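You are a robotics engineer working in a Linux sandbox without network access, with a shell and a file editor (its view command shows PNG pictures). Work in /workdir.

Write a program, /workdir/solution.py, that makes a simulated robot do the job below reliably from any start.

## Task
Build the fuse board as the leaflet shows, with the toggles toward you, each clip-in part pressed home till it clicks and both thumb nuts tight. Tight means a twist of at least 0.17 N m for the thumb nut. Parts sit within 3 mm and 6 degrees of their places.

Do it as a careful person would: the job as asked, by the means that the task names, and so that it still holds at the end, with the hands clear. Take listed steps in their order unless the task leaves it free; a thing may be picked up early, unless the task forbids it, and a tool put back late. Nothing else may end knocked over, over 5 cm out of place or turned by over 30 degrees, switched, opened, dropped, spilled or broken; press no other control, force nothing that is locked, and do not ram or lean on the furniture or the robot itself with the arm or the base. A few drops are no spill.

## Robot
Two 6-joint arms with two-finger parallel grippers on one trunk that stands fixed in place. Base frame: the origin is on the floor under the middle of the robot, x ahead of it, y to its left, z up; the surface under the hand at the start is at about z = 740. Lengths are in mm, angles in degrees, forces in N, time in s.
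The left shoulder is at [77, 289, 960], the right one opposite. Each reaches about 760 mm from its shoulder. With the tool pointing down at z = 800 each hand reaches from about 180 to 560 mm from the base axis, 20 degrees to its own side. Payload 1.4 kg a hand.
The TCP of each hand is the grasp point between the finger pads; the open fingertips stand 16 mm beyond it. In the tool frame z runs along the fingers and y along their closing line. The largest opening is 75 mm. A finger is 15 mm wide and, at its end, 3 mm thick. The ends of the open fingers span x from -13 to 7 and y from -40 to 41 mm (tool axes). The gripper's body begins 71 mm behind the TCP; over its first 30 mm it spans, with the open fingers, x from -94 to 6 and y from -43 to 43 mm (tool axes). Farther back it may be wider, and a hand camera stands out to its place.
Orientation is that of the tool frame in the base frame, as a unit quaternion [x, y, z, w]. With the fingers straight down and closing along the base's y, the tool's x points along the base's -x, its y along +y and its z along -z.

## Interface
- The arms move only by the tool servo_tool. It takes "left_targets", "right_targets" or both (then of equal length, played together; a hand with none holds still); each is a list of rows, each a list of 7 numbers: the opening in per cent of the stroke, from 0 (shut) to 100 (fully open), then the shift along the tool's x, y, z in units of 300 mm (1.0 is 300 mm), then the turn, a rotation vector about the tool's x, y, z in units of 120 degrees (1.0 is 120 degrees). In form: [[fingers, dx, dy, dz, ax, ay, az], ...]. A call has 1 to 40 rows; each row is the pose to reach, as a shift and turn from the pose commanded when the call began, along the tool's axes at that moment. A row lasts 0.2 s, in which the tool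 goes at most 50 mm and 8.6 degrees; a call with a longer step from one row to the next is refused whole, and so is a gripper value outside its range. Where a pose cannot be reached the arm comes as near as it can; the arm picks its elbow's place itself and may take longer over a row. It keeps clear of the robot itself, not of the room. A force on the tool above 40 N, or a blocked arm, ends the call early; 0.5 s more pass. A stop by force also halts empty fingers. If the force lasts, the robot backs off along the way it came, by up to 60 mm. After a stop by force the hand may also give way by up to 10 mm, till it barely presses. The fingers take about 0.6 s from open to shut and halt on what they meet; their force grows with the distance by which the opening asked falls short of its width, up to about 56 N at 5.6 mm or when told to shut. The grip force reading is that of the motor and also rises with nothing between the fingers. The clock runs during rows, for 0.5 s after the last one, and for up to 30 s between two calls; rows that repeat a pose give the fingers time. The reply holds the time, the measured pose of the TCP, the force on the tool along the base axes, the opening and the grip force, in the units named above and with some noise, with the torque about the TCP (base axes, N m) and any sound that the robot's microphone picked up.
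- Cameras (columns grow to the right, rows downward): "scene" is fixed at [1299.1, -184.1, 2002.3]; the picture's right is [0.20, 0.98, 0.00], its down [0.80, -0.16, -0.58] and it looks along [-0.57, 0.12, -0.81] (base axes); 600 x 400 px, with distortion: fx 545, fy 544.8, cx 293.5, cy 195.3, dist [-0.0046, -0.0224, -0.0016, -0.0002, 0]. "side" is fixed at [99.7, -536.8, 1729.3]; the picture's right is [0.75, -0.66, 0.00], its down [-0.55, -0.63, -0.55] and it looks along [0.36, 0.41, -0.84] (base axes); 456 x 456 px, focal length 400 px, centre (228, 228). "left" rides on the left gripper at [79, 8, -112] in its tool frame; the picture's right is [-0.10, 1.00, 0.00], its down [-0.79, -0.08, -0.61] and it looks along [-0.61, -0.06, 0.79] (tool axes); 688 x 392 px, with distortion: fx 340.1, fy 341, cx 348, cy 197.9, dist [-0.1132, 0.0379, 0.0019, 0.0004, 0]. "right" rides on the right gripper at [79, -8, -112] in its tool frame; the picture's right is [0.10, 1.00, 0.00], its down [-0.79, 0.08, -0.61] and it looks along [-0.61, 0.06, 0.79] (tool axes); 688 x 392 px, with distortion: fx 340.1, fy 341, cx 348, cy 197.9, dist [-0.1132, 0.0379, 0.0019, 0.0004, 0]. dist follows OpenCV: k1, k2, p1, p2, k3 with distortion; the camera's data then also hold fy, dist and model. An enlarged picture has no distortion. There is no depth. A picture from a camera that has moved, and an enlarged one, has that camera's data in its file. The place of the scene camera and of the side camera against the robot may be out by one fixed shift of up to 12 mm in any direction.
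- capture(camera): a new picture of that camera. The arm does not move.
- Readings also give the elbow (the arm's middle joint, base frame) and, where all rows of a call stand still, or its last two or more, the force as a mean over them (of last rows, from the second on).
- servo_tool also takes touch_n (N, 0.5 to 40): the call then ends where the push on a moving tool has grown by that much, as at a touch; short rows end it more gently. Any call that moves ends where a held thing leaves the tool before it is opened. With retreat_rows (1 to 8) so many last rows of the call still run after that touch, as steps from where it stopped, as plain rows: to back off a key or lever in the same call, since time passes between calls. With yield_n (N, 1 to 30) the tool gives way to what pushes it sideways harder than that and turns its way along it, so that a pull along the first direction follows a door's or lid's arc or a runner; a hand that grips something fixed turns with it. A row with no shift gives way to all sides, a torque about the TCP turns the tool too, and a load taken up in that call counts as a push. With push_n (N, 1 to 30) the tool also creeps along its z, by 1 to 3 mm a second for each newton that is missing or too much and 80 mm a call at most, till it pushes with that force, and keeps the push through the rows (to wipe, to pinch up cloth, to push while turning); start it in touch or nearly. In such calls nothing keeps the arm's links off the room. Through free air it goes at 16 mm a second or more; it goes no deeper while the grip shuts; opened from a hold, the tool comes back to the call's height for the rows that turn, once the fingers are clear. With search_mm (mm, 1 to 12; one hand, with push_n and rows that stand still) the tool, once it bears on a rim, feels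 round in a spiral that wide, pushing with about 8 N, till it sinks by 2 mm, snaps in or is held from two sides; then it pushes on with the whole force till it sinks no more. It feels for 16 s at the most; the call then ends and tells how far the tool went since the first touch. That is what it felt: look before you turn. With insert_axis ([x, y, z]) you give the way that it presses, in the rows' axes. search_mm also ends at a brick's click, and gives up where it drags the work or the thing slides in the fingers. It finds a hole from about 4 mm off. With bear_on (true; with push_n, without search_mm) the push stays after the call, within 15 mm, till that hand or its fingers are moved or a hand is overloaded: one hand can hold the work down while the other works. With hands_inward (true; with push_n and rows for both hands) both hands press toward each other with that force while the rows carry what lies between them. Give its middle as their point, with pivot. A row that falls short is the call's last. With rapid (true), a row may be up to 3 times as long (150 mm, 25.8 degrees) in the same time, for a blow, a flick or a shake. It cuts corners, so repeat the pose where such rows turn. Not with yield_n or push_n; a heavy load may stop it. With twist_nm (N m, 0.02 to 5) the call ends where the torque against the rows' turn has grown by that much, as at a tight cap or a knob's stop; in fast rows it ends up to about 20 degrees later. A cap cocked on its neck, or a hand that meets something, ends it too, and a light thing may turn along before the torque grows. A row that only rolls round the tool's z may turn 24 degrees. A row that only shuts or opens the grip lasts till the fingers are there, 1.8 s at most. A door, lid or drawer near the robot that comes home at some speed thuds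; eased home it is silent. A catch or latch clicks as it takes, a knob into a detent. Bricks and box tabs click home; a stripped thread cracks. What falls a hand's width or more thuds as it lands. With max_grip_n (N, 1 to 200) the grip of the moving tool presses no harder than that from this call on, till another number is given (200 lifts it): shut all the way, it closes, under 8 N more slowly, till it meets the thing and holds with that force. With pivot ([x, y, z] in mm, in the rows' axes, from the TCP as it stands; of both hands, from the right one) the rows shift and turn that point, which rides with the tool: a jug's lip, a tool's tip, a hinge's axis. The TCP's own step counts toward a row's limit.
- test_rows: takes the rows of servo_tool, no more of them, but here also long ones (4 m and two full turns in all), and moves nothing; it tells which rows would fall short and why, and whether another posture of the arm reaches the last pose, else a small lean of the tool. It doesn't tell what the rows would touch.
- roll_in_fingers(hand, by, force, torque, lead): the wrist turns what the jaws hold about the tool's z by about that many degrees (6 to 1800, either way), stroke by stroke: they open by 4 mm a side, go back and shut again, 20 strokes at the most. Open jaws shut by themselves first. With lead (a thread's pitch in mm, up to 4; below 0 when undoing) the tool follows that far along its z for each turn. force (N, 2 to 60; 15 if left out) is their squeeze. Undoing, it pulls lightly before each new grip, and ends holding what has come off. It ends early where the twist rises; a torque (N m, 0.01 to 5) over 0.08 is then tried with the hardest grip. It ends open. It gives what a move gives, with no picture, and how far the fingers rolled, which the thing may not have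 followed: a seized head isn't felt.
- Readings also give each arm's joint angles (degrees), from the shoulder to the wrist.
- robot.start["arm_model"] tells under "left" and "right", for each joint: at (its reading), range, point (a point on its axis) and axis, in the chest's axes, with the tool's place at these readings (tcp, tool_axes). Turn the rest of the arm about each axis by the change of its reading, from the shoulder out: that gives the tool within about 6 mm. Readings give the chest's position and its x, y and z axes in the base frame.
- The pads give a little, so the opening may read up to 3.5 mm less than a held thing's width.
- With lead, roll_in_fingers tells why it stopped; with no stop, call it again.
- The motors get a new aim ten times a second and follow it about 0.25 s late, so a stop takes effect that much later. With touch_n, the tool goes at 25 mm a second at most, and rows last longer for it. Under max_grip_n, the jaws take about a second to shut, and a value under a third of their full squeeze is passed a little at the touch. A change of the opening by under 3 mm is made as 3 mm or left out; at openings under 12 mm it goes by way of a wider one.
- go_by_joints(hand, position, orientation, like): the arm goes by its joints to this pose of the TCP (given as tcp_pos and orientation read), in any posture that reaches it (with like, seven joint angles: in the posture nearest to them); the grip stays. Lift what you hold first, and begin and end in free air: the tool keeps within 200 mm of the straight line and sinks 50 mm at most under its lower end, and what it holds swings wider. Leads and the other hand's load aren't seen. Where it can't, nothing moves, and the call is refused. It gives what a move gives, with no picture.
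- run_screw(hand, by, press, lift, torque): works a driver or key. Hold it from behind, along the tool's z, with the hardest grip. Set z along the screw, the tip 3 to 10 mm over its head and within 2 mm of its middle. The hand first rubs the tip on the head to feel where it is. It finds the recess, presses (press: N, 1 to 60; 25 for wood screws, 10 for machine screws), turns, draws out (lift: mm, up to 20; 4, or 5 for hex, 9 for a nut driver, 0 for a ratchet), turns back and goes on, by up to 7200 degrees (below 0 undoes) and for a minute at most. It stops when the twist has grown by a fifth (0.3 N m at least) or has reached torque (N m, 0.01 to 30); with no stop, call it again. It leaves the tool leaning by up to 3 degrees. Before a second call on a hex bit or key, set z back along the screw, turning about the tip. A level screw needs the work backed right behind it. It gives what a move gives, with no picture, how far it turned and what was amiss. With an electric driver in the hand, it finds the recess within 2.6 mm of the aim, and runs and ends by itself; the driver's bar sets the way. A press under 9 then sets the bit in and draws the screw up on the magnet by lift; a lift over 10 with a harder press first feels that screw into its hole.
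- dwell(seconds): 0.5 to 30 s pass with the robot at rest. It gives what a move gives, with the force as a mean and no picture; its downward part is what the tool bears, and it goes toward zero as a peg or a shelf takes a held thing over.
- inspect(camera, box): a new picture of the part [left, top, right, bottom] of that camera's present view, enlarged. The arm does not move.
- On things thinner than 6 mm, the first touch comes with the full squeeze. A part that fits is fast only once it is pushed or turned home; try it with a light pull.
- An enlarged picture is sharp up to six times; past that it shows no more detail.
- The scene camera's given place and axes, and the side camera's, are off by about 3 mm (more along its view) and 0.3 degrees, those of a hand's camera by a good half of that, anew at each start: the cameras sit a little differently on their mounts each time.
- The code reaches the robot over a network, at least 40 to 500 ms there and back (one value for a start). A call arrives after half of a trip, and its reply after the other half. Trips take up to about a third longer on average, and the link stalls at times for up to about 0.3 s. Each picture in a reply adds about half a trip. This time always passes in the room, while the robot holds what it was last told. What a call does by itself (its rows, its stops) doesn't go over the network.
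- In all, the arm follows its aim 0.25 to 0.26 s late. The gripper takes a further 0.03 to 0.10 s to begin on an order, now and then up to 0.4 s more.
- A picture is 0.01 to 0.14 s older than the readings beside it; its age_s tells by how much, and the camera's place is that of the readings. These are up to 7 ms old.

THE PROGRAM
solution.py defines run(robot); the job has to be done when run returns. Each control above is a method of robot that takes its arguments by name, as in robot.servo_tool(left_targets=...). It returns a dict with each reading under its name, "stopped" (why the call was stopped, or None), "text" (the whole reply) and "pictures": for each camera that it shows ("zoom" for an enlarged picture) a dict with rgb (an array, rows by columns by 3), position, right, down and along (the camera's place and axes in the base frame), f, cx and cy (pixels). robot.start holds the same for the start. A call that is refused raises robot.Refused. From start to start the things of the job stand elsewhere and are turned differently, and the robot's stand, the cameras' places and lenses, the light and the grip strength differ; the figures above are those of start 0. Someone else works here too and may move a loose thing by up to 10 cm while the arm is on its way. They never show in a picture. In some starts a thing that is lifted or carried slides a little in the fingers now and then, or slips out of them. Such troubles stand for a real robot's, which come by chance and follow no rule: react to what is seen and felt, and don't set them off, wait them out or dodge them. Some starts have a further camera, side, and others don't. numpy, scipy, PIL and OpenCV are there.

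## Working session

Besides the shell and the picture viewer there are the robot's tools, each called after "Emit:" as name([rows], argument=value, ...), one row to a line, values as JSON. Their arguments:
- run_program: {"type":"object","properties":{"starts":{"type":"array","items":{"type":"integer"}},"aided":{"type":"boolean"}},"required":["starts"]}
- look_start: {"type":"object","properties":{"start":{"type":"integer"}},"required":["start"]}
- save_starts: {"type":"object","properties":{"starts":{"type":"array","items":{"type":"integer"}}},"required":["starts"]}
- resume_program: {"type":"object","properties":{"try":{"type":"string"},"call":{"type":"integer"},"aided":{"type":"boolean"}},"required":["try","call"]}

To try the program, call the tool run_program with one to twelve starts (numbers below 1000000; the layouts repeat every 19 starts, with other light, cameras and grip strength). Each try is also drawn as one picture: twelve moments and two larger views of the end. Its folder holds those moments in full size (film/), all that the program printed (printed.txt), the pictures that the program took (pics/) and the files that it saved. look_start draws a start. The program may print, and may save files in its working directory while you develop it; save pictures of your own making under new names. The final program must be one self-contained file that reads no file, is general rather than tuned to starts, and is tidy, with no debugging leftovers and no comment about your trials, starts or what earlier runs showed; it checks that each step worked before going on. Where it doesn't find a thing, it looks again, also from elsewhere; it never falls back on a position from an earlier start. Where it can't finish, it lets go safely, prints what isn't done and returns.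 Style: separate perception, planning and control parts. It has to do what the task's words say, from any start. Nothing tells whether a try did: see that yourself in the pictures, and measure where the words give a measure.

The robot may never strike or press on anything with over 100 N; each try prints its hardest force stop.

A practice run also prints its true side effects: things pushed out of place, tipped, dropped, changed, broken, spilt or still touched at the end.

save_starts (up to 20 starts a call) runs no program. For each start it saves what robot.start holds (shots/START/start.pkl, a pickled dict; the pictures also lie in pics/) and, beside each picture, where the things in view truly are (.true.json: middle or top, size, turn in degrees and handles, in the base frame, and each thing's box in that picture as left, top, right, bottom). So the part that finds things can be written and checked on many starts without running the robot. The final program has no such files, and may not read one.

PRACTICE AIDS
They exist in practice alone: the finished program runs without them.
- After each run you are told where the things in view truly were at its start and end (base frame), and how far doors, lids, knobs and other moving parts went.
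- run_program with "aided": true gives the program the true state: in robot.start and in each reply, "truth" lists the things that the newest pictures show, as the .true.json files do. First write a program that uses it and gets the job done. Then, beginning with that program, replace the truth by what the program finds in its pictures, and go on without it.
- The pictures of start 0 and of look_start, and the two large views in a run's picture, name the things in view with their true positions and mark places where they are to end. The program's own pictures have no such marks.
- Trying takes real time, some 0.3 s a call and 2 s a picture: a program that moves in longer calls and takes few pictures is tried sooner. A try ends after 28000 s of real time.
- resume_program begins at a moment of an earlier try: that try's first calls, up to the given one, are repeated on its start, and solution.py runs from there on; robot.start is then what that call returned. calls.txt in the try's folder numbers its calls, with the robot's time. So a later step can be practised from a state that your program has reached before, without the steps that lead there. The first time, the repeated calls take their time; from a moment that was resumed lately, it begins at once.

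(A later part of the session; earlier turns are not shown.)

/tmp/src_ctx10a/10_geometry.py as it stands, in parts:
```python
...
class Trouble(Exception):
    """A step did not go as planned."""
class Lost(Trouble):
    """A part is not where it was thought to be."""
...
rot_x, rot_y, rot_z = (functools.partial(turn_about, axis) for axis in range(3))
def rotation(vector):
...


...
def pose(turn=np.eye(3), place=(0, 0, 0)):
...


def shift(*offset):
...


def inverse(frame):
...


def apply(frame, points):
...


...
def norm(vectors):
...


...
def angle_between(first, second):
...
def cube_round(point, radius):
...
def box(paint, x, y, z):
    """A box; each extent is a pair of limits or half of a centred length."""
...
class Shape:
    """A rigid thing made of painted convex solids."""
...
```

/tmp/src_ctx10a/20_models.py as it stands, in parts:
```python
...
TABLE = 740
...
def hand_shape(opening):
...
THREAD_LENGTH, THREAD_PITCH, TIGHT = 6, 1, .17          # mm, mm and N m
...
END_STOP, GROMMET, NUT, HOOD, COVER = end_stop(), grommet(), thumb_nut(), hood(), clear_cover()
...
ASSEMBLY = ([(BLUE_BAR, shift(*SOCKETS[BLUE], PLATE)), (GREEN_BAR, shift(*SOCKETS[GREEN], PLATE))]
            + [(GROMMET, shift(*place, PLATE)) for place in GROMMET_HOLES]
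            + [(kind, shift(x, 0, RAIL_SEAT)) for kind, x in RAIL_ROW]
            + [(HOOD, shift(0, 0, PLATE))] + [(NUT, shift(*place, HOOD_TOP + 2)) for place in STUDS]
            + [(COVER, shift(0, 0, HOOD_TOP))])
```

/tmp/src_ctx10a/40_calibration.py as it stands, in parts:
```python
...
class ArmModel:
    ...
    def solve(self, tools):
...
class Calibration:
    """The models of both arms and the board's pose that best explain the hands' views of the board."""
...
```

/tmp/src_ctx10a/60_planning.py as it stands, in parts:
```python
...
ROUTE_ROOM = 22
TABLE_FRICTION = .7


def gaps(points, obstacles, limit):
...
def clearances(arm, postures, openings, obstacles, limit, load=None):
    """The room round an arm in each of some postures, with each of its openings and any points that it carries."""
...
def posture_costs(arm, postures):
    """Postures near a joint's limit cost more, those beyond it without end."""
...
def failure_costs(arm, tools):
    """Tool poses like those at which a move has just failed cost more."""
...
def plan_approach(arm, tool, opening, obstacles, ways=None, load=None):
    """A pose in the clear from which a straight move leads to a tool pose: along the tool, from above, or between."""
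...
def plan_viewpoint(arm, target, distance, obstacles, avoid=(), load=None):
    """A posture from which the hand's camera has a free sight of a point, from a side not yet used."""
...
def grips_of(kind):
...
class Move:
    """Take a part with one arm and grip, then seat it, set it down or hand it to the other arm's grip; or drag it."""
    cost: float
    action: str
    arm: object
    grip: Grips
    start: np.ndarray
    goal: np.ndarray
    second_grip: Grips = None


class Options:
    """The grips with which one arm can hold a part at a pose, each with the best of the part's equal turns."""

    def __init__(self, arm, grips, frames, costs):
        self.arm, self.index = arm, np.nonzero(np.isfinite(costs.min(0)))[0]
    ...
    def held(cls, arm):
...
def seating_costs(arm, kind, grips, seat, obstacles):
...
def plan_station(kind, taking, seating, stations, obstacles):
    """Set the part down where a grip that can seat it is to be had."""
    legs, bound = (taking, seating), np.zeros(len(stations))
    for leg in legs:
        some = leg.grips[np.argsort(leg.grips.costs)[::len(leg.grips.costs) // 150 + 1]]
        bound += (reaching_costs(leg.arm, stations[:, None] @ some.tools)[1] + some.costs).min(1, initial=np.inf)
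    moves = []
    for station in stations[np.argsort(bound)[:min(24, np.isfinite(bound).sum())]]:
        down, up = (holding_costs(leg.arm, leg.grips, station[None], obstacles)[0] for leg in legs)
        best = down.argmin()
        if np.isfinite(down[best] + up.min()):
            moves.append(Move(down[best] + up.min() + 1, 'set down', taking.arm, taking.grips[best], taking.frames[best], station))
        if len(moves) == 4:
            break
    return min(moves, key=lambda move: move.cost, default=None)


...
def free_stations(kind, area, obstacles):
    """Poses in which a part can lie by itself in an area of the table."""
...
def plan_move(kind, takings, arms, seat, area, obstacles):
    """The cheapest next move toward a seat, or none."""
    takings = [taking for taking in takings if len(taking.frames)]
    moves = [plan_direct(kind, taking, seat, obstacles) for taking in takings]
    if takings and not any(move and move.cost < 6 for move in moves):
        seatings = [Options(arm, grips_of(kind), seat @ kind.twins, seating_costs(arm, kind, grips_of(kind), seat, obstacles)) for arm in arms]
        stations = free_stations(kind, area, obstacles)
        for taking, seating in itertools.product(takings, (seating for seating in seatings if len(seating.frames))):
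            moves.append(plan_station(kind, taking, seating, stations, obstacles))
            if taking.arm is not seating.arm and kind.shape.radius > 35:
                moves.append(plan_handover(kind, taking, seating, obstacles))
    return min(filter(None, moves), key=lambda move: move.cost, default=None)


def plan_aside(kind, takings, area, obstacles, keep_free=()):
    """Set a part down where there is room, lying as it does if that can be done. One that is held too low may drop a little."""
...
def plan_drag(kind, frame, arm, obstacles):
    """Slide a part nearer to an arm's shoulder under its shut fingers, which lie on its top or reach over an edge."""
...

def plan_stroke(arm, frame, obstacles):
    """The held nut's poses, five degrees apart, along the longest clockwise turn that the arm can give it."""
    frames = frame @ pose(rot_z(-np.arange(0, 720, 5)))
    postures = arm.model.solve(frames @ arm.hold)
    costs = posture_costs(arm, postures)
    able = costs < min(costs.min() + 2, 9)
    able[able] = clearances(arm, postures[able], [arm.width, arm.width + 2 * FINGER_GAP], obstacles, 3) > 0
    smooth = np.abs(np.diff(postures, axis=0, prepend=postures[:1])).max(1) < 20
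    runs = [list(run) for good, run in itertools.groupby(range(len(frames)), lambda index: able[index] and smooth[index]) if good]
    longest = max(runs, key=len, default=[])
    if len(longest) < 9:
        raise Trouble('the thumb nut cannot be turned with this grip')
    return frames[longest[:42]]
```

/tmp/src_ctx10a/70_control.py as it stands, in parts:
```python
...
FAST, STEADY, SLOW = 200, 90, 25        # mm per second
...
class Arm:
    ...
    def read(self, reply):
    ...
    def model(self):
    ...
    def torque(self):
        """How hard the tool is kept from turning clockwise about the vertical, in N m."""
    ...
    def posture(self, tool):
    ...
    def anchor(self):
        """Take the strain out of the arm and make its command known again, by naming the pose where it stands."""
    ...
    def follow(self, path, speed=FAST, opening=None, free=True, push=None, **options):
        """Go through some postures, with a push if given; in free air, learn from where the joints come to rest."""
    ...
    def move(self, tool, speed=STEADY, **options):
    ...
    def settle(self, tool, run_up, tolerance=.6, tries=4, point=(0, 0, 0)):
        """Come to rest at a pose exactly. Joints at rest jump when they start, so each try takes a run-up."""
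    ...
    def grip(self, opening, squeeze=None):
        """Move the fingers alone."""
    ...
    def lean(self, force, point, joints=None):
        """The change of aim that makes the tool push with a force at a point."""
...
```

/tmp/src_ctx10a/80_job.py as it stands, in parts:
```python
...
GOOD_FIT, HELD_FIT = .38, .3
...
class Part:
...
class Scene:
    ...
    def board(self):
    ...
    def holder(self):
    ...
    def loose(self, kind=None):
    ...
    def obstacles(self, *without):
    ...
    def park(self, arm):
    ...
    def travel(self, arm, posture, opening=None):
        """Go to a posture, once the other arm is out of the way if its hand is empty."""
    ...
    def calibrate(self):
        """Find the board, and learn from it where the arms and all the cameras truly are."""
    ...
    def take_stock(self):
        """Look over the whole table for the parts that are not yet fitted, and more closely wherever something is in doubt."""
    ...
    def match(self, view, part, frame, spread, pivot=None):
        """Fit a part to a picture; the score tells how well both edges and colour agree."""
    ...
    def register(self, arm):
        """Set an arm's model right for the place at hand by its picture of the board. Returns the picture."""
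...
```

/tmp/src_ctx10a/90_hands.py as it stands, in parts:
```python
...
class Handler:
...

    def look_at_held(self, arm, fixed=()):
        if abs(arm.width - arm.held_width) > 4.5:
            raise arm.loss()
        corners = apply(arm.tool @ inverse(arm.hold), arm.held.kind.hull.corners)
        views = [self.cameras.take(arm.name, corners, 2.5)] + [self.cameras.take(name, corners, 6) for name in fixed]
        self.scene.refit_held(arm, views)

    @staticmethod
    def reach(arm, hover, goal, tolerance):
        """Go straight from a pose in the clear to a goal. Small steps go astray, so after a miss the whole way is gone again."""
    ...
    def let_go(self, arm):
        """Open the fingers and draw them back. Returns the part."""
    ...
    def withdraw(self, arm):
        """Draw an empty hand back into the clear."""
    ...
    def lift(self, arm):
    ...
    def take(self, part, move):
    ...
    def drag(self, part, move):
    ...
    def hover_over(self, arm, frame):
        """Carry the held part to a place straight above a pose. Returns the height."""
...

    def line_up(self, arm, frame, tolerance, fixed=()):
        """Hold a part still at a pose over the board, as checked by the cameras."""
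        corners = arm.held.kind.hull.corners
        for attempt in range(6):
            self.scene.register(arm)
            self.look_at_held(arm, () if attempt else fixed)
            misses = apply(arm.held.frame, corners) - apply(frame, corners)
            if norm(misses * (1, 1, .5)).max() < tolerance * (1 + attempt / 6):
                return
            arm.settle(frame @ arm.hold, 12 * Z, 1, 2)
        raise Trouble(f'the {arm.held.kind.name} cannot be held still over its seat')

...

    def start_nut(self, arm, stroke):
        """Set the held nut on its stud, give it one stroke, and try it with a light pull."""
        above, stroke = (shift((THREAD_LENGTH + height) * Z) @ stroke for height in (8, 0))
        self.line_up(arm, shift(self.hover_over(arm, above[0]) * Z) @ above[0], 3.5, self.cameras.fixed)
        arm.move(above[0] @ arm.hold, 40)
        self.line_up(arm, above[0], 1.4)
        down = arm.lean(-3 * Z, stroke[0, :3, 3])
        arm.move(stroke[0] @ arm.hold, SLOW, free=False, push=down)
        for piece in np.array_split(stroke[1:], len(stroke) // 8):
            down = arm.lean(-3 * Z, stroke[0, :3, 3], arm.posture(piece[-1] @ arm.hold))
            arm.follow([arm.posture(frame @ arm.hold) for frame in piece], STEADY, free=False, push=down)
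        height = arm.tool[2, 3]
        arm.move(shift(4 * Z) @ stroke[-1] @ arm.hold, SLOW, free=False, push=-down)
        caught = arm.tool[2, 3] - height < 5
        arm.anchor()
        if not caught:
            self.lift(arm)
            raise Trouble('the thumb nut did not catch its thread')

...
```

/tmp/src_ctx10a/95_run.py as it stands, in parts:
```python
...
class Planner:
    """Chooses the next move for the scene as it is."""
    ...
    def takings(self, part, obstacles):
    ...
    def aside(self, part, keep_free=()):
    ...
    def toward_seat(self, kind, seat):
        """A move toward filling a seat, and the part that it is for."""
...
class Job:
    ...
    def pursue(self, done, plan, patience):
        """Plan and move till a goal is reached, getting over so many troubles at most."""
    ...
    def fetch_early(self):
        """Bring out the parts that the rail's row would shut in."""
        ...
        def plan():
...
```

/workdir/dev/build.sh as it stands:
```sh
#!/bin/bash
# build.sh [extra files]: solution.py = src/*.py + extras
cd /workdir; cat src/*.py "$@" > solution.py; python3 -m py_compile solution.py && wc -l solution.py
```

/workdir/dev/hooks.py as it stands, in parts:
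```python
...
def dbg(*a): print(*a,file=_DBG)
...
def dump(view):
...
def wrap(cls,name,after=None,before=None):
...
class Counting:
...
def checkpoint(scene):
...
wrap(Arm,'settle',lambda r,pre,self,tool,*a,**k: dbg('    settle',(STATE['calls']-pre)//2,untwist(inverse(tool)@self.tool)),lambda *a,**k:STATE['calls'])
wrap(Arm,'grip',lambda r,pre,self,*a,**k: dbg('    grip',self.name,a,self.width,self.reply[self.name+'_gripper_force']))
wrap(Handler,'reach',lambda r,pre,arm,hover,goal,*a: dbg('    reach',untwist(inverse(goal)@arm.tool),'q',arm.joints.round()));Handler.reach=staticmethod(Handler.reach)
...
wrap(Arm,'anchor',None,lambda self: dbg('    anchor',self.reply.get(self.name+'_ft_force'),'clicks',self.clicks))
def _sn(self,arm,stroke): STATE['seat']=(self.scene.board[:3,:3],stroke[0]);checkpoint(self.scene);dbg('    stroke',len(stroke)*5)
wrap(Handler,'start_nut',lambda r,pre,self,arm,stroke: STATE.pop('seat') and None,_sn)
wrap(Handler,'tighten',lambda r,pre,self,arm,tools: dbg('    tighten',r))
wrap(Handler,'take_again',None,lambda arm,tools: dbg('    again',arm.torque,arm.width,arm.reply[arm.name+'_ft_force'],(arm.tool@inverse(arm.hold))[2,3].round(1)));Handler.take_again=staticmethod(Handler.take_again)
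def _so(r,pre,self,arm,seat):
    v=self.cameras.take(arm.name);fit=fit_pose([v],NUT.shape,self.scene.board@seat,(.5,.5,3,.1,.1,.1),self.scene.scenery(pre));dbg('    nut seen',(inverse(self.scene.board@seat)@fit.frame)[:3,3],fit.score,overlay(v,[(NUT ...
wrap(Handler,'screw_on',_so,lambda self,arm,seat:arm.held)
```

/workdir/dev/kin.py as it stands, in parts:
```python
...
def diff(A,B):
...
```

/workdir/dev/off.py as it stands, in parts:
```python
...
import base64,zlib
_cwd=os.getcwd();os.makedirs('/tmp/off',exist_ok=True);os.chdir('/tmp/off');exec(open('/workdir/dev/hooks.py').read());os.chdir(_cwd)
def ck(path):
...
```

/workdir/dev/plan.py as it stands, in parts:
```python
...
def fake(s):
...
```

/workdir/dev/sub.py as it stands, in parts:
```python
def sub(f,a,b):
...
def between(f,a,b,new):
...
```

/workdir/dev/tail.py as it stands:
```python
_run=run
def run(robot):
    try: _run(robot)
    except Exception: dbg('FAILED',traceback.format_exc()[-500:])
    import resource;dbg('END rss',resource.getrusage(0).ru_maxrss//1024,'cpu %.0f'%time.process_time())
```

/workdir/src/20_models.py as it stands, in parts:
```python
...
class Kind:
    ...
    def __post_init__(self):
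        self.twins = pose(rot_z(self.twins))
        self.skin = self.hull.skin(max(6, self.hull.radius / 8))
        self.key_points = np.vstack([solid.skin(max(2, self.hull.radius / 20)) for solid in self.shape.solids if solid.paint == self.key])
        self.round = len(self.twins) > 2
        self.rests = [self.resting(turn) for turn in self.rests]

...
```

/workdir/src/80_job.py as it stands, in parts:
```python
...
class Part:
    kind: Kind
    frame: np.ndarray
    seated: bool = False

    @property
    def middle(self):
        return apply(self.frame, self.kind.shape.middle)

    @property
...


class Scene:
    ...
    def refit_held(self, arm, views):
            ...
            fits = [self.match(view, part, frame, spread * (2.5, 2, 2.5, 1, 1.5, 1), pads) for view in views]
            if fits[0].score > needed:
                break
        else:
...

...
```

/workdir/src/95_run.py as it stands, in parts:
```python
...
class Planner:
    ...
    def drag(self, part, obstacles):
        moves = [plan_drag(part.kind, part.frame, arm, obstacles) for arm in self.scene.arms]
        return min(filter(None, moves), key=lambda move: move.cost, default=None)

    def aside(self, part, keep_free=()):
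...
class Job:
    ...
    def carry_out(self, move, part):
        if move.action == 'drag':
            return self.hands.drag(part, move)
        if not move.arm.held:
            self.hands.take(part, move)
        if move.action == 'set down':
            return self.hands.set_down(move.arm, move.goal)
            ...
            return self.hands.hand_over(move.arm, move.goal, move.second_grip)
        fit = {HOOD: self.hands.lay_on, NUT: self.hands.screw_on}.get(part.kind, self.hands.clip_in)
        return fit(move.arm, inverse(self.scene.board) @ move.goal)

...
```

```bash
cd /workdir; cat dev/sub.py; python3 - <<'P'
exec(open('dev/sub.py').read())
s=open('src/60_planning.py').read()
i=s.index('def plan_stroke(')
s=s[:i]+'''def plan_stroke(arm, frame, hold, obstacles):
    """A nut's poses, five degrees apart, along the longest clockwise turn that an arm gives it with ease."""
    frames = frame @ pose(rot_z(-np.arange(0, 720, 5)))
    postures = arm.model.solve(frames @ hold)
    costs = posture_costs(arm, postures)
    clear = np.isfinite(costs)
    clear[clear] = clearances(arm, postures[clear], [NUT_WIDTH - 3, NUT_OPENING], obstacles, 3) > 0
    clear &= np.abs(np.diff(postures, axis=0, prepend=postures[:1])).max(1) < 20
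    for leeway in (.6, 1.2, 2.5):
        able = clear & (costs < costs.min(initial=9, where=clear) + leeway)
        longest = max((list(run) for good, run in itertools.groupby(range(len(frames)), lambda index: able[index]) if good), key=len, default=[])
        if len(longest) > 12 - leeway:
            return frames[longest[:42]]
    raise Trouble('the thumb nut cannot be turned with this grip')


def plan_turning(arm, seat, obstacles):
    """The grip with which an arm best screws down a nut that sits on its stud."""
    grips, moves = grips_of(NUT), []
    costs = seating_costs(arm, NUT, grips, seat, obstacles).min(0)
    for index in np.argsort(costs)[:min(25, np.isfinite(costs).sum())]:
        with contextlib.suppress(Trouble):
            stroke = plan_stroke(arm, seat, grips.tools[index], obstacles)
            cost = costs[index] + 30 / len(stroke) + failure_costs(arm, seat @ grips.tools[index])
            moves.append(Move(cost, 'screw down', arm, grips[index], seat, seat))
    return cheapest(moves)
'''
s=s.replace("TABLE_FRICTION = .7\n","TABLE_FRICTION = .7\nNUT_WIDTH, NUT_OPENING = 24, 39\n")
s=s.replace('''    """Take a part with one arm and grip, then seat it, set it down or hand it to the other arm's grip; or drag it."""''','''    """Take a part with one arm and grip, then seat it, set it down or hand it to the other arm's grip; or drag it, or screw it down."""''')
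s=s.replace('''    second_grip: Grips = None

''','''    second_grip: Grips = None


def cheapest(moves):
    return min(filter(None, moves), key=lambda move: move.cost, default=None)

''')
s=s.replace("min(filter(None, moves), key=lambda move: move.cost, default=None)\n\n\ndef plan_aside","cheapest(moves)\n\n\ndef plan_aside")
s=s.replace("min(filter(None, moves), key=lambda move: move.cost, default=None)\n\n\ndef finger_rests","cheapest(moves)\n\n\ndef finger_rests")
s=s.replace("return min(moves, key=lambda move: move.cost, default=None)","return cheapest(moves)")
open('src/60_planning.py','w').write(s)

s=open('src/90_hands.py').read()
i=s.index('    def start_nut(')
s=s[:i]+'''    def start_nut(self, arm, seat):
        """Set the held nut on its stud, give it one stroke, and try it with a light pull."""
        scene, part = self.scene, arm.held
        stroke = plan_stroke(arm, scene.board @ seat @ shift(THREAD_LENGTH * Z), arm.hold, scene.obstacles(part))
        stroke = stroke[max(0, len(stroke) // 2 - 7):]
        above = shift(8 * Z) @ stroke[0]
        self.line_up(arm, shift(self.hover_over(arm, above) * Z) @ above, 3.5, self.cameras.fixed)
        arm.move(above @ arm.hold, 40)
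        self.line_up(arm, above, 1.4)
        down = arm.lean(-3 * Z, stroke[0, :3, 3])
        arm.move(stroke[0] @ arm.hold, SLOW, free=False, push=down)
        for piece in np.array_split(stroke[1:], len(stroke) // 8):
            down = arm.lean(-3 * Z, stroke[0, :3, 3], arm.posture(piece[-1] @ arm.hold))
            arm.follow([arm.posture(frame @ arm.hold) for frame in piece], STEADY, free=False, push=down)
        arm.move(stroke[-1] @ arm.hold, SLOW, free=False, push=-down)
        caught = (arm.tool @ inverse(arm.hold))[2, 3] < stroke[-1, 2, 3] + 6
        arm.anchor()
        if not caught:
            self.lift(arm)
            raise Trouble('the thumb nut did not catch its thread')
        self.let_go(arm)
        part.frame, part.seated, part.fast = scene.board @ seat, True, False

    @staticmethod
    def take_again(arm, tools, tolerance):
        """Open the fingers round a nut, turn back to the first of some tool poses, and shut them."""
        arm.anchor()
        arm.grip(NUT_OPENING)
        nearest = np.argmin(norm(arm.model.solve(tools) - arm.joints))
        arm.follow([arm.posture(tool) for tool in tools[nearest::-1]])
        arm.settle(tools[0], 10 * Z, tolerance, 2)
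        arm.grip(0, NUT.squeeze)
        if abs(arm.width - NUT_WIDTH) > 4:
            raise Trouble('the fingers did not close on the thumb nut')

    def tighten(self, arm, tools):
        """Twist a stalled nut slowly till the fingers slip, which is well before its thread would strip. Returns the greatest torque."""
        tools, torques = tools[max(0, len(tools) // 2 - 5):][:10], [0]
        self.take_again(arm, tools, 1.3)
        with contextlib.suppress(Trouble):
            for tool in tools[1:]:
                arm.follow([arm.posture(tool)], SLOW, free=False)
                torques.append(arm.torque)
        return max(torques)

    def screw_down(self, part, move):
        """Run a nut down by strokes till it stalls, and tighten it till the twist has twice been well over what is asked."""
        scene, arm = self.scene, move.arm
        tools = shift(Z) @ plan_stroke(arm, move.goal, move.grip.tools, scene.obstacles(part)) @ move.grip.tools
        middle = tools[len(tools) // 2]
        hover = plan_approach(arm, middle, NUT_OPENING, scene.obstacles())
        arm.anchor()
        scene.travel(arm, arm.posture(hover), NUT_OPENING)
        if scene.match(scene.register(arm), part, shift(3 * Z) @ part.frame, (1, 1, 4, .5, .5, .01)).score < HELD_FIT:
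            part.seated = False
            raise Lost(part, 'is not on its stud')
        self.reach(arm, hover, middle, 2)
        idle, proofs, turns = [.05], 0, 0
        while proofs < 2:
            if turns > 2 * THREAD_LENGTH / THREAD_PITCH:
                raise Trouble('the thumb nut does not get tight')
            if not proofs:
                self.take_again(arm, tools, 3)
                turns += 5 * len(tools) / 360
                with contextlib.suppress(Trouble):
                    arm.follow([arm.posture(tool) for tool in tools[1:]], free=False, twist_nm=2 * TIGHT)
                    if arm.torque < np.median(idle) + .8 * TIGHT:
                        idle.append(arm.torque)
                        continue
            turns += .2
            proofs += self.tighten(arm, tools) - np.clip(np.median(idle), 0, .1) > 1.5 * TIGHT
        part.fast = True
        arm.anchor()
        arm.grip(NUT_OPENING)
        self.withdraw(arm)
'''
open('src/90_hands.py','w').write(s)
P
grep -n "^import\|^from" src/10_geometry.py; sed -n 1,29p src/10_geometry.py
```

```text
def sub(f,a,b):
    f=f if '/' in f else __import__('glob').glob('/workdir/src/%s*'%f)[0]
    s=open(f).read();assert s.count(a)==1,(f,a,s.count(a));open(f,'w').write(s.replace(a,b))
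def between(f,a,b,new):
    f=f if '/' in f else __import__('glob').glob('/workdir/src/%s*'%f)[0]
    s=open(f).read();assert s.count(a)==1,(f,a,s.count(a));i=s.index(a);j=s.index(b,i+1) if b else len(s);open(f,'w').write(s[:i]+new+s[j:])
1:import functools
2:import itertools
3:from dataclasses import dataclass, field
5:import cv2
6:import numpy as np
7:from scipy.spatial import ConvexHull
8:from scipy.spatial.transform import Rotation
import functools
import itertools
from dataclasses import dataclass, field

import cv2
import numpy as np
from scipy.spatial import ConvexHull
from scipy.spatial.transform import Rotation


class Trouble(Exception):
    """A step did not go as planned."""


class Lost(Trouble):
    """A part is not where it was thought to be."""

    def __init__(self, part, how):
        super().__init__(f'the {part.kind.name} {how}')
        self.part = part


# ======================================================================================
# Geometry. Lengths are in mm, angles in degrees, poses are 4 x 4 matrices.
# ======================================================================================

X, Y, Z = np.eye(3)
```

```bash
cd /workdir; python3 dev/m.py 052_start79 2 269 270 && ls runs/052_start79/pics | wc -l; ls runs/052_start79/v27*.jpg; awk '/STEP 18/,0' runs/052_start79/dbg.txt | grep -c register
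```

```text
606
runs/052_start79/v270.jpg
runs/052_start79/v271.jpg
runs/052_start79/v272.jpg
runs/052_start79/v273.jpg
runs/052_start79/v274.jpg
runs/052_start79/v275.jpg
runs/052_start79/v276.jpg
runs/052_start79/v277.jpg
runs/052_start79/v278.jpg
runs/052_start79/v279.jpg
6
```

```bash
cd /workdir; python3 dev/m.py 052_start79 2 269 271
```

```text
(no output)
```

View /tmp/m.jpg

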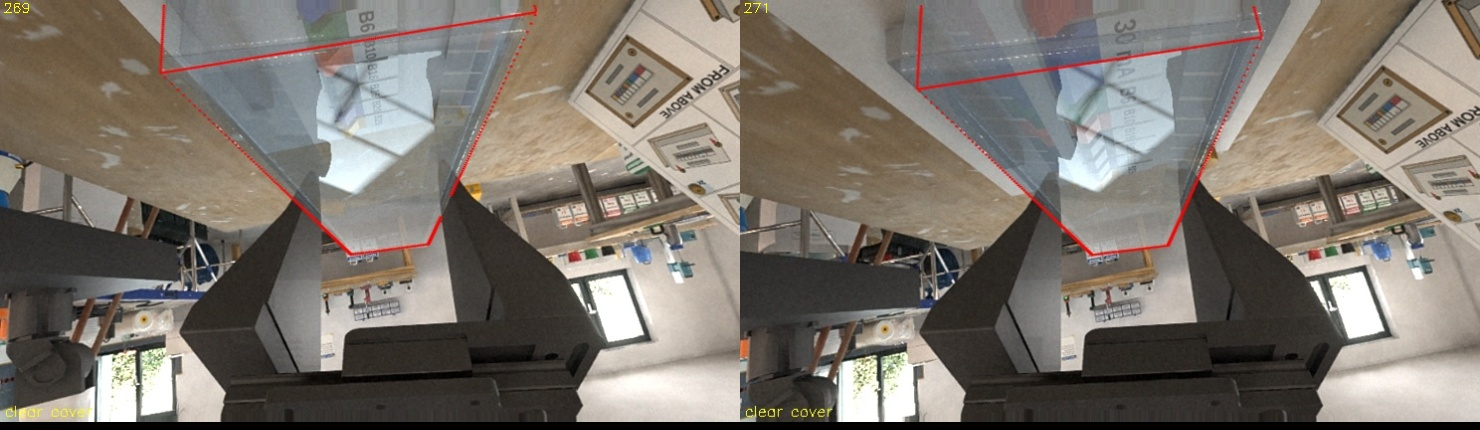

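```bash
cd /workdir; python3 - <<'P'
exec(open('dev/sub.py').read())
sub('10','import functools\n','import contextlib\nimport functools\n')
sub('80','    seated: bool = False\n','    seated: bool = False\n    fast: bool = True           # false of a nut that is on its stud but not yet tight\n')
sub('80','''            if fits[0].score > needed:
                break''','''            if max(fit.score for fit in fits[:None if part.kind.large else 1]) > needed:
                break''')
sub('20',"        self.round = len(self.twins) > 2\n","        self.round, self.large = len(self.twins) > 2, self.hull.radius > 80\n")
sub('90','''    def look_at_held(self, arm, fixed=()):
''','''    def look_at_held(self, arm, from_afar=False):
''')
sub('90','''        views = [self.cameras.take(arm.name, corners, 2.5)] + [self.cameras.take(name, corners, 6) for name in fixed]
''','''        views = [self.cameras.take(arm.name, corners, 2.5)]
        views += [self.cameras.take(name, corners, 6) for name in self.cameras.fixed if from_afar or arm.held.kind.large]
''')
sub('90','tolerance, fixed=()):','tolerance, from_afar=False):')
sub('90','self.look_at_held(arm, () if attempt else fixed)','self.look_at_held(arm, from_afar and not attempt)')
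s=open('src/90_hands.py').read();s=s.replace('3.5, self.cameras.fixed)','3.5, from_afar=True)');open('src/90_hands.py','w').write(s)
sub('95','''        moves = [plan_drag(part.kind, part.frame, arm, obstacles) for arm in self.scene.arms]
        return min(filter(None, moves), key=lambda move: move.cost, default=None)
''','''        return cheapest(plan_drag(part.kind, part.frame, arm, obstacles) for arm in self.scene.arms)

    def turning(self, part):
        return cheapest(plan_turning(arm, part.frame, self.scene.obstacles(part)) for arm in self.scene.arms)
''')
sub('95','''            return self.hands.drag(part, move)
''','''            return self.hands.drag(part, move)
        if move.action == 'screw down':
            return self.hands.screw_down(part, move)
''')
sub('95','NUT: self.hands.screw_on','NUT: self.hands.start_nut')
P
cat > /tmp/t.py <<'P'
exec(open('/workdir/dev/plan.py').read().split("if __name__")[0])
S=fake(9)
for bx,by in ((485,-100),(485,-50),(485,0),(535,0),(535,50),(535,100),(535,-100)):
    B=pose(rot_z(-90),(bx,by,TABLE));S.calibration=Calibration(B);S.leaflet=B@shift(0,170,0)
    S.parts=[Part(k,B@s,True) for k,s in ASSEMBLY[:18]];out=[]
    for p in S.parts[16:]:
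        t0=time.time();m=Planner(S).turning(p);st=plan_stroke(m.arm,m.goal,m.grip.tools,S.obstacles(p));P=m.arm.model.solve(st@m.grip.tools)
        low=apply(m.grip.tools,hand_shape(39).corners)[:,2].min()
        out.append('%s c%.1f %d° lean%d low%.1f J3>%d J4<%d %.0fs'%(m.arm.name[0],m.cost,5*len(st),angle_between(m.grip.tools[:3,2],-Z),low,P[:,2].min(),P[:,3].max(),time.time()-t0))
    print(bx,by,out)
P
python3 /tmp/t.py
```

```text
485 -100 ['l c4.1 210° lean7 low0.5 J3>60 J4<64 14s', 'r c4.8 165° lean15 low2.1 J3>51 J4<67 9s']
485 -50 ['l c4.1 210° lean0 low1.3 J3>59 J4<65 15s', 'r c5.3 155° lean29 low1.1 J3>54 J4<62 6s']
485 0 ['l c4.1 210° lean0 low1.3 J3>71 J4<60 11s', 'r c5.6 145° lean37 low0.9 J3>54 J4<57 6s']
535 0 ['l c4.1 210° lean7 low0.5 J3>65 J4<63 11s', 'r c6.4 115° lean44 low0.8 J3>54 J4<41 5s']
535 50 ['l c4.1 210° lean0 low1.3 J3>57 J4<66 11s', 'r c6.6 100° lean44 low0.8 J3>55 J4<34 4s']
535 100 ['l c4.1 210° lean0 low1.3 J3>64 J4<63 8s', 'r c7.3 80° lean44 low0.8 J3>55 J4<27 3s']
535 -100 ['l c5.3 155° lean29 low1.1 J3>53 J4<63 10s', 'r c6.0 125° lean37 low0.9 J3>52 J4<51 3s']
```

```bash
cd /workdir; cat src/50_survey.py | cut -c1-200; grep -n "^def \|^class \|    def " -A1 src/30_vision.py | grep -v "^--" | grep "def \|class \|\"\"\"" | cut -c1-190
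```

```text
# ======================================================================================
# Perception: finding things by their colours in many pictures at once
# ======================================================================================

LEVELS = 60
UNSEEN = LEVELS ** 3
LEAST_MATCH, SURE_MATCH = .3, .42


def colour_features(rgb):
    """Brightness, redness and blueness of balanced colours."""
    logs = np.log(rgb + .06)
    return np.stack([logs.mean(-1), logs[..., 0] - logs[..., 1], logs[..., 2] - logs[..., 1]], -1)


def colour_codes(rgb):
    return np.minimum(np.sqrt(rgb) * 36, LEVELS - 1).astype(np.int32) @ np.array([LEVELS ** 2, LEVELS, 1], np.int32)


@functools.cache
def agreements():
    """For each paint and each quantised colour, how well they agree compared with the best paint."""
    colours = colour_features(((np.indices((LEVELS,) * 3).reshape(3, -1).T + .5) / 36) ** 2)
    likelihoods = []
    for mean, spread in zip(colour_features(PALETTE), PAINT_SPREADS):
        axes = rot_x(heading(mean[1:] + (.05, -.08)))
        likelihoods.append((1 + norm((colours - mean) @ axes / spread) ** 2 / 6) ** -4.5 / spread.prod() ** .5)
    likelihoods = np.array(likelihoods) * np.where(np.isin(range(len(PALETTE)), (WOOD, WHITE)), 2.5, 1)[:, None]
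    return np.c_[np.sqrt(likelihoods / likelihoods.max(0)), np.zeros(len(PALETTE))].astype(np.float32)


def wood_balance(colours):
    """The gains that give the table top, which most of these colours come from, its usual colour."""
    warmth = (colours[:, 0] + 1.) / (colours[:, 2] + 1.)
    return PALETTE[WOOD] / (np.median(colours[warmth >= np.median(warmth)], 0) + 1)


class Swatch:
    """A view's quantised colours, without the places that known things cover."""

    def __init__(self, view, known=()):
        self.view, self.codes = view, colour_codes(cv2.GaussianBlur(view.raw, (0, 0), .7) * view.balance.astype(np.float32))
        self.codes[view.valid == 0] = UNSEEN
        self.hide([*view.blockers, *known])

    def hide(self, things):
        for shape, frame in things:
            for solid in shape.solids:
                corners = apply(frame, solid.corners)
                if apply(inverse(self.view.frame), corners)[:, 2].min() > 15:
                    outline = cv2.convexHull(np.round(self.view.project(corners)).astype(np.int32))
                    cv2.fillConvexPoly(self.codes, outline, UNSEEN)

    def at(self, points):
        pixels = np.clip(self.view.project(points) + .5, 0, np.array(self.codes.shape[::-1]) - 1).astype(int)
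        return self.codes[pixels[..., 1], pixels[..., 0]]


SIGHTS = rot_z(np.arange(16) * 22.5) @ rot_y(np.arange(5)[:, None] * 15 + 7.5) @ Z


class Template:
    """Painted points on a kind of part as it lies and in the air round it, and from where each can be seen."""

    def __init__(self, kind, rest):
        self.kind, self.rest = kind, rest
        random, shape = np.random.default_rng(0), Shape([solid.moved(rest) for solid in kind.shape.solids])
        eyes = shape.middle + 1500 * SIGHTS.reshape(-1, 3)
        hits = []
        for eye in eyes[::5]:
            rays = unit(random.uniform(shape.low, shape.high, (600, 3)) - eye)
            distance, paint, normal = shape.trace(eye, rays)
            hit = np.isfinite(distance)
            hits.append(np.c_[eye + distance[hit, None] * rays[hit], normal[hit], paint[hit]])
        hits = random.permutation(np.vstack(hits))
        paints = [paint for paint in np.unique(hits[:, 6]).astype(int) if paint == kind.key or np.mean(hits[:, 6] == paint) > .06]
        self.marks = [self.mark(shape, hits[hits[:, 6] == paint], paint) for paint in paints]
        groups = [hits[hits[:, 6] == paint][:24 if paint == kind.key and len(paints) > 1 else 48] for paint in paints]
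        points, normals, _ = np.split(np.vstack(groups), (3, 6), 1)
        facing = [(shape.trace(eye, unit(points - eye))[0] > norm(points - eye) - .5) * np.sum(normals * unit(eye - points), 1) for eye in eyes]
        air, gap = random.uniform(shape.low - [15, 15, 0], shape.high + [15, 15, 0], (4000, 3)), 4 + shape.radius / 30
        air = air[np.abs(shape.gaps(air, 30) - gap - 1) < 1][:80]
        lines = air + np.multiply.outer(np.linspace(-1.5, 1.5, 31) * shape.radius, SIGHTS.reshape(-1, 1, 3))
        clear = shape.gaps(lines.reshape(-1, 3), gap).reshape(lines.shape[:3]).min(0) > gap - 1
        self.points, self.weights = np.vstack([points, air]), np.c_[np.maximum(facing, 0), clear].reshape(*SIGHTS.shape[:2], -1)
        sizes = [len(group) for group in groups + [air]]
        self.paints, self.groups = np.repeat(paints + [WOOD], sizes), np.repeat(np.eye(len(sizes)), sizes, 0)
        self.unseen_shares = np.array([.5 if np.mean(hits[:, 6] == paint) < .3 else .2 for paint in paints] + [.5])
        self.emphasis = [.5 if paint in (BRASS, STEEL) and paint != kind.key else 1 for paint in paints] + [1]

    @staticmethod
    def mark(shape, hits, paint):
        """The middle and the size of the largest patch of a paint."""
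        patches = [hits[Shape([solid]).gaps(hits[:, :3], 9) < 8, :3] for solid in shape.solids if solid.paint == paint]
        patch = max(patches, key=len)
        return paint, np.median(patch, 0), max(4, np.sqrt(patch[:, :2].std(0).prod()))

    def shares(self, swatches, frames):
        """For some poses on the table, how much of each paint agrees with the pictures and how much is seen."""
        points = apply(frames, self.points)
        agreed, seen = np.zeros((2, *points.shape[:2]))
        for swatch in swatches:
            near = np.nonzero(swatch.view.covers(swatch.view.project(frames[:, :3, 3])) | (self.kind.shape.radius > 80))[0]
            codes = swatch.at(points[near])
            x, y, z = unit(apply(inverse(frames[near]), swatch.view.frame[None, :3, 3])[:, 0]).T
            steep, round_about = np.degrees(np.arccos(z)) // 15, np.round(heading((x, y)) / 22.5) % 16
            weights = self.weights[np.minimum(steep, 4).astype(int), round_about.astype(int)] * (codes != UNSEEN)
            agreed[near] += weights * agreements()[self.paints, codes]
            seen[near] += weights
        return agreed @ self.groups, seen @ self.groups

    def scores(self, swatches, places):
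        """How well each place (x, y and yaw) suits the pictures, from zero to one."""
        agreed, seen = self.shares(swatches, table_poses(places.reshape(-1, 3)))
        logs = np.log((agreed + 4 * self.unseen_shares) / (seen + 4))
        return np.exp(np.average(logs, 1, self.emphasis)).reshape(places.shape[:-1])

    def seeds(self, swatches, area, known):
        """Places, at all yaws, that put a patch of paint where the pictures show most of it."""
        yaws = np.arange(0, 360, 15) if len(self.kind.twins) < 3 else np.zeros(1)
        places = []
        for paint, middle, size in self.marks:
            grid = np.stack(np.meshgrid(*(np.arange(*limits, size / 1.5) for limits in area), TABLE + middle[2], indexing='ij'), -1)[:, :, 0]
            codes = np.array([swatch.at(grid) for swatch in swatches])
            share = agreements()[paint, codes].sum(0) / ((codes != UNSEEN).sum(0) + .5 + len(swatches) / 20)
            share = cv2.GaussianBlur(share, (0, 0), 1.2)
            peaks = share == cv2.dilate(share, np.ones((5, 5)))
            peaks[peaks] = gaps(grid[peaks] * [1, 1, 0] + (TABLE + 8) * Z, known, 1) > 0
            spots = grid[peaks][np.argsort(-share[peaks])[:12], :2]
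            places.append(np.dstack([spots[:, None] - (rot_z(yaws) @ middle)[:, :2], np.tile(yaws, (len(spots), 1))]))
        return np.vstack(places)

    def refine(self, swatches, places, area):
        """The best few of some places after a random descent from each, and their scores."""
        random = np.random.default_rng(0)
        spread = np.array([3 + self.kind.shape.radius / 8] * 2 + [10])
        for shrink in .75 ** np.arange(7):
            trials = places[:, None] + random.normal(size=(len(places), 24, 3)) * spread * shrink * (np.arange(24) > 0)[:, None]
            trials[..., :2] = np.clip(trials[..., :2], *area.T)
            scores = self.scores(swatches, trials)
            kept = np.argsort(-scores.max(1))[:max(6, len(places) - 3)]
            places, scores = trials[kept, scores[kept].argmax(1)], scores[kept].max(1)
        return places, scores

    def search(self, swatches, area, known):
        """The best poses for the part in an area, with their scores. The best are also tried the other way round."""
        area = area + np.array([1, -1]) * min(self.kind.shape.radius / 2, 45)
        places = self.seeds(swatches, area, known)
        scores = self.scores(swatches, places)
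        best = np.argsort(-scores.max(1))[:6, None]
        places, scores = self.refine(swatches, places[best, np.argsort(-scores, 1)[best[:, 0], :3]].reshape(-1, 3), area)
        if not self.kind.round:
            turned = [places[:3] + np.c_[2 * (rot_z(places[:3, 2]) @ middle)[:, :2], [180] * 3] for _, middle, _ in self.marks]
            places, scores = self.refine(swatches, np.vstack([places, *turned]), area)
        return list(zip(scores, table_poses(places) @ self.rest))


def table_poses(places):
    return pose(rot_z(places[:, 2]), np.c_[places[:, :2], np.full(len(places), TABLE)])


@functools.cache
def templates_of(kind):
    return [Template(kind, rest) for rest in kind.rests]


def distance_between(kind, first, second):
    """How far a part's corners go from one pose to another, or to one that looks the same."""
    return norm(apply(first @ kind.twins, kind.hull.corners) - apply(second, kind.hull.corners)).max(1).min()


def flat_spread(doubt, turn):
    return doubt, doubt, .1, .1, .1, turn


def key_share(view, kind, frame, others):
    """How much of a part's telling paint shows where it should; a half where none of it can be seen."""
    pixels = view.project(apply(frame, kind.key_points))
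    _, paint, _, owner = view.trace([(kind.shape, frame), *others, *view.blockers], pixels)
    pixels = np.unique(np.round(pixels[(paint == kind.key) & (owner == 0) & view.covers(pixels)] / 2).astype(int) * 2, axis=0)
    return (agreements()[kind.key, colour_codes(view.lookup(view.raw, pixels) * view.balance)].sum() + 4) / (len(pixels) + 8)


def find_leaflet(views, board):
    """The leaflet stands behind the board and faces the robot."""
    fits = [fit_pose(views, LEAFLET.shape, board @ shift(x, y, 0), flat_spread(22, 5), count=50)
            for x in range(-150, 151, 50) for y in (180, 225, 270)]
    return max(fits, key=lambda fit: fit.score).frame


class Survey:
    """Pictures of the table, in which parts are looked for one after the other."""

    def __init__(self, views, known):
        self.known = list(known)
        self.swatches = [Swatch(view, known) for view in views]

    def best_views(self, shape, frame, count):
        points = apply(frame, shape.corners[::len(shape.corners) // 16 + 1])
        sizes = [np.mean(swatch.at(points) != UNSEEN) ** 3 * swatch.view.f / norm(swatch.view.frame[:3, 3] - frame[:3, 3])
                 for swatch in self.swatches]
        return [self.swatches[index].view for index in np.argsort(sizes)[::-1][:count] if sizes[index] > .2 * max(sizes)]

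    def find(self, kind, area):
        """The score and pose of the best match for a kind of part in an area."""
        matches = []
        for score, frame in sorted((match for template in templates_of(kind) for match in template.search(self.swatches, area, self.known)),
                                   key=lambda match: -match[0]):
            if all(distance_between(kind, frame, other) > 9 for _, other, _ in matches) and self.has_room(kind, frame):
                if not matches or (score > .7 * matches[0][0] and len(matches) < 4):
                    doubt = flat_spread(3 + kind.shape.radius / 15, 6)
                    fit = fit_pose(self.best_views(kind.shape, frame, 4), kind.shape, frame, doubt, self.known, count=100)
                    matches.append((score, frame, fit))
        scored = [(score * np.sqrt(fit.score), fit.frame) for score, _, fit in matches if self.has_room(kind, fit.frame)]
        return max(scored, key=lambda match: match[0], default=(0, None))

    def has_room(self, kind, frame):
        room = gaps(apply(frame, np.vstack([kind.hull.middle, kind.skin])), self.known, 1)
        return room[0] > 0 and room.min() > -5

    def accept(self, kind, frame):
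        self.known.append((kind.hull, frame))
        for swatch in self.swatches:
            swatch.hide([(kind.hull, frame)])

    def strange_spots(self, area):
        """Places that nothing known covers and that do not look like the table, the strangest first."""
        grid = np.stack(np.meshgrid(*(np.arange(low + 15, high - 10, 4) for low, high in area), TABLE + 5, indexing='ij'), -1)[:, :, 0]
        codes = np.array([swatch.at(grid) for swatch in self.swatches])
        wood = cv2.GaussianBlur((agreements()[WOOD, codes].sum(0) + .4) / ((codes != UNSEEN).sum(0) + .5), (0, 0), 2)
        lows = (wood == cv2.erode(wood, np.ones((21, 21)))) & (wood < .6)
        return list(grid[lows][np.argsort(wood[lows])])

    def find_all(self, kinds, area):
        """Find one part for each entry of a list of kinds, the large ones first."""
        found = []
        for _, alike in itertools.groupby(sorted(kinds, key=lambda kind: -kind.shape.radius), lambda kind: kind.shape.radius):
            alike, matches = list(alike), {}
            while alike:
                for kind in set(alike) - set(matches):
                    matches[kind] = self.find(kind, area)
                kind = max(matches, key=lambda kind: matches[kind][0])
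                score, frame = matches.pop(kind)
                alike.remove(kind)
                if score > LEAST_MATCH:
                    found.append((kind, frame, score))
                    self.accept(kind, frame)
                    matches = {kind: match for kind, match in matches.items() if match[0] > .55 and self.has_room(kind, match[1])}
        return found
10:def opponent(rgb):
11-    """Brightness and two colour differences."""
15:class View:
16-    """A picture without distortion, with the pose of its camera and whatever blocks its sight."""
18:    def __init__(self, picture):
38:    def project(self, points):
42:    def rays(self, pixels):
46:    def on_plane(self, pixels, height):
50:    def box_round(self, points, closest=4):
51-        """The box of the picture that shows these points, enlarged so many times at most."""
58:    def covers(self, pixels):
61:    def colours(self, points):
66:    def lookup(image, pixels, method=cv2.INTER_LINEAR):
74:    def gradients(self, blur):
78:    def trace(self, things, pixels):
79-        """Distance, paint, normal and index of the nearest of some placed shapes along each pixel's ray."""
94:class Outline:
95-    """Points on the edges of a placed shape that a view shows, and the contrast expected there."""
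97:    def __init__(self, view, shape, frame, others=(), count=400, backdrop=WOOD):
127:    def motion(self, frame, pivot):
128-        """How far each point moves across its edge, in pixels, per unit of a twist in the pivot's frame."""
134:    def responses(self, reach, blur):
135-        """How well the picture shows each edge at offsets from -reach to reach steps of one blur."""
146:    def candidates(self, reach, blur):
147-        """Offsets in pixels and strengths of the picture's edges near each point."""
156:class Fit:
157-    """A fitted pose, the share of its edges that the picture shows, and how firmly they hold it."""
164:def search_step(outlines, motion, spread, blur):
165-    """The twist, within a spread, that best lays some outlines on their pictures' edges."""
178:def fit_pose(views, shape, frame, spread, others=(), pivot=None, count=400, backdrop=WOOD):
179-    """Lay a shape on some pictures. The spread is the doubt about each shift and turn in the pivot's axes."""
183:    def traced():
215:def doubt_matrix(spread, stretch):
216-    """The covariance of a twist with a spread along each axis and a further one along some shift."""
221:def weigh_fits(shape, frame, pivot, doubt, sightings, depth_spread):
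222-    """The likeliest pose from an expected one and some views' fits, which tell little along their lines of sight."""
```

```bash
cd /workdir; python3 - <<'P'
exec(open('dev/sub.py').read())
between('95','    def filled(self, seat):',None,'''    def occupant(self, seat):
        return next((part for part in self.scene.parts if part.seated and norm((part.frame - self.scene.board @ seat)[:3, 3]) < 1), None)

    def filled(self, seat):
        part = self.occupant(seat)
        return part and part.fast

    def install(self, kind, seat):
        def plan():
            if nut := self.occupant(seat):
                return self.planner.turning(nut), nut
            if not self.scene.loose(kind) and not self.scene.holder:
                self.scene.take_stock()
            return self.planner.toward_seat(kind, seat)

        self.pursue(lambda: self.filled(seat), plan, 20)

    def work(self):
        self.pursue(lambda: self.scene.parts, self.scene.get_to_know, 2)
        self.fetch_early()
        for kind, seat in ASSEMBLY:
            self.install(kind, seat)

    def leave(self):
        """Put down whatever is held, and take both hands away from the work."""
        scene = self.scene
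        with contextlib.suppress(Trouble):
            self.pursue(lambda: not scene.holder, lambda: (self.planner.aside(scene.holder.held), scene.holder.held), 4)
        for arm in scene.arms:
            for _ in range(3):
                with contextlib.suppress(Trouble):
                    arm.anchor()
                    if arm.held:
                        self.hands.lower_and_let_go(arm)
                    self.hands.withdraw(arm)
                    scene.park(arm)
                    break


def run(robot):
    job = Job(Scene(robot))
    try:
        job.work()
    except (Trouble, robot.Refused) as trouble:
        print(f'Stopped: {trouble}.')
    job.leave()
    undone = [kind.name for kind, seat in ASSEMBLY if not job.filled(seat)]
    print('Not fitted: ' + ', '.join(undone) + '.' if undone else 'The fuse board is built.')
''')
P
cat > dev/exp17.py <<'P'
def run(robot):
    robot=Counting(robot);scene=Scene(robot);scene.calibrate();scene.take_stock();job=Job(scene);H=job.hands
    rnd=np.random.default_rng(int(abs(scene.arms[0].motors.sum())*1000));junk=[];old=Scene.obstacles
    Scene.obstacles=lambda s,*w: old(s,*w)+junk
    order=[(rnd.integers(2),1),(2+rnd.integers(3),1),(rnd.choice([5,14]),1),(rnd.choice([6,7]),1),(rnd.choice([11,12,13]),1),(16,1),(2,0),(17,0),(5,0),(9,0),(0,0),(1,0),(18,0)]
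    for n,(i,on) in enumerate(order):
        kind,seat=ASSEMBLY[i];goal=scene.board@seat
        try:
            opts=[(o.grips.costs.min(),p,o) for p in scene.loose(kind) for o in job.planner.takings(p,scene.obstacles(p))]
            if not opts or min(o[0] for o in opts)>8: continue
            _,part,o=min(opts,key=lambda o:o[0]);b=o.grips.costs.argmin();arm=o.arm
            H.take(part,Move(0,'x',arm,o.grips[b],o.frames[b],goal))
            if on: goals=[shift(*rnd.uniform(-12,12,2),0)@goal@t for t in kind.twins]
            else: goals=[pose(rot_z(rnd.uniform(0,360))@part.frame[:3,:3],s[:3,3]) for s in free_stations(kind,scene.area,scene.obstacles(part))[::3]]
            if on: goals+=[pose(rot_z(a)@part.frame[:3,:3],goal[:3,3]) for a in range(0,360,20)]
            h=rnd.uniform(45,85) if on else rnd.uniform(60,140)
            load=apply(inverse(arm.hold),kind.skin)
            for g in goals:
                tilt=pose(rotation(rnd.normal(size=3)*(8 if on else 20)));q=arm.model.solve(shift(h*Z)@g@tilt@arm.hold)
                if posture_costs(arm,q)<3 and clearances(arm,q[None],[arm.width+20],scene.obstacles(part),20,load)[0]>10: break
            else: q=arm.joints
            scene.travel(arm,q);part.frame=arm.tool@inverse(arm.hold);arm.held=None;arm.grip(min(75,arm.width+20));arm.anchor()
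            scene.parts.remove(part);spot=np.r_[part.middle[:2],TABLE+25];views=[]
            junk.append((Shape([box(DARK,60,60,(0,95))]),shift(*spot[:2],TABLE)))
            eye=scene.arms[int(spot[1]<0)];truth=[]
            for k in range(5):
                scene.travel(eye,plan_viewpoint(eye,spot,270,scene.obstacles(),[v.frame[:3,3] for v in views]));views.append(scene.cameras.take(eye.name));truth+=STATE['last']
            views+=[scene.cameras.take(nm,cube_round(spot,170),6) for nm in scene.cameras.fixed];truth+=STATE['last'];junk.pop()
            c=[t for t in truth if kind.name.split()[-1] in t['name'] and kind.name.split()[0] in t['name'] and all(norm(t['centre']-p.middle)>9 for p in scene.parts if p.kind is kind)]
            t=min(c,key=lambda t:norm(t['centre']-part.middle)) if c else None
            pickle.dump(dict(kind=kind.name,on=on,dropped=part.frame,views=[dump(v) for v in views],board=scene.board,leaflet=scene.leaflet,parts=[(p.kind.name,p.frame) for p in scene.parts],truth=t,cal=(scene.calibration.first_board,scene.calibration.values)),open('drop%d.pkl'%n,'wb'))
            dbg('DROP',n,kind.name,on,part.middle.round(),t and (t['centre'],t.get('tilt'),t.get('yaw')))
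            r=kind.shape.radius*.8+3;junk.append((Shape([box(DARK,r,r,(-20,r))]),shift(*(t['centre'] if t else spot))))
        except Trouble as e:
            dbg('SKIP',n,kind.name,e)
            for a in scene.arms:
                a.anchor()
                if a.held: scene.parts.remove(a.held);a.held=None;a.grip(60)
P
python3 - <<'P'
s=open('/workdir/dev/hooks.py').read()
s=s.replace("def _sn(self,arm,stroke): STATE['seat']=(self.scene.board[:3,:3],stroke[0]);checkpoint(self.scene);dbg('    stroke',len(stroke)*5)","def _sn(self,arm,seat): STATE['seat']=(self.scene.board[:3,:3],self.scene.board@seat);checkpoint(self.scene)")
s=s.replace("wrap(Handler,'take_again',None,lambda arm,tools: dbg('    again',arm.torque,arm.width,arm.reply[arm.name+'_ft_force'],(arm.tool@inverse(arm.hold))[2,3].round(1)))","wrap(Handler,'take_again',lambda r,pre,arm,tools,tol: dbg('    again',len(tools)*5,*pre,arm.tool[:3,3]-tools[0][:3,3]),lambda arm,tools,tol: (arm.torque,arm.width,arm.reply[arm.name+'_ft_force']))")
s=s.replace("def _so(r,pre,self,arm,seat):\n","def _so(r,pre,self,part,move):\n    arm=move.arm;seat=inverse(self.scene.board)@move.goal\n").replace("wrap(Handler,'screw_on',_so,lambda self,arm,seat:arm.held)","wrap(Handler,'screw_down',_so,lambda self,part,move:part)")
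s=s.replace("dbg('    grip',self.name,a,","a[0]!=39 and dbg('    grip',self.name,a,")
open('/workdir/dev/hooks.py','w').write(s)
P
echo "VERB=0" > dev/blob.py; dev/build.sh dev/hooks.py dev/exp17.py dev/blob.py dev/tail.py
```

```text
2734 solution.py
```

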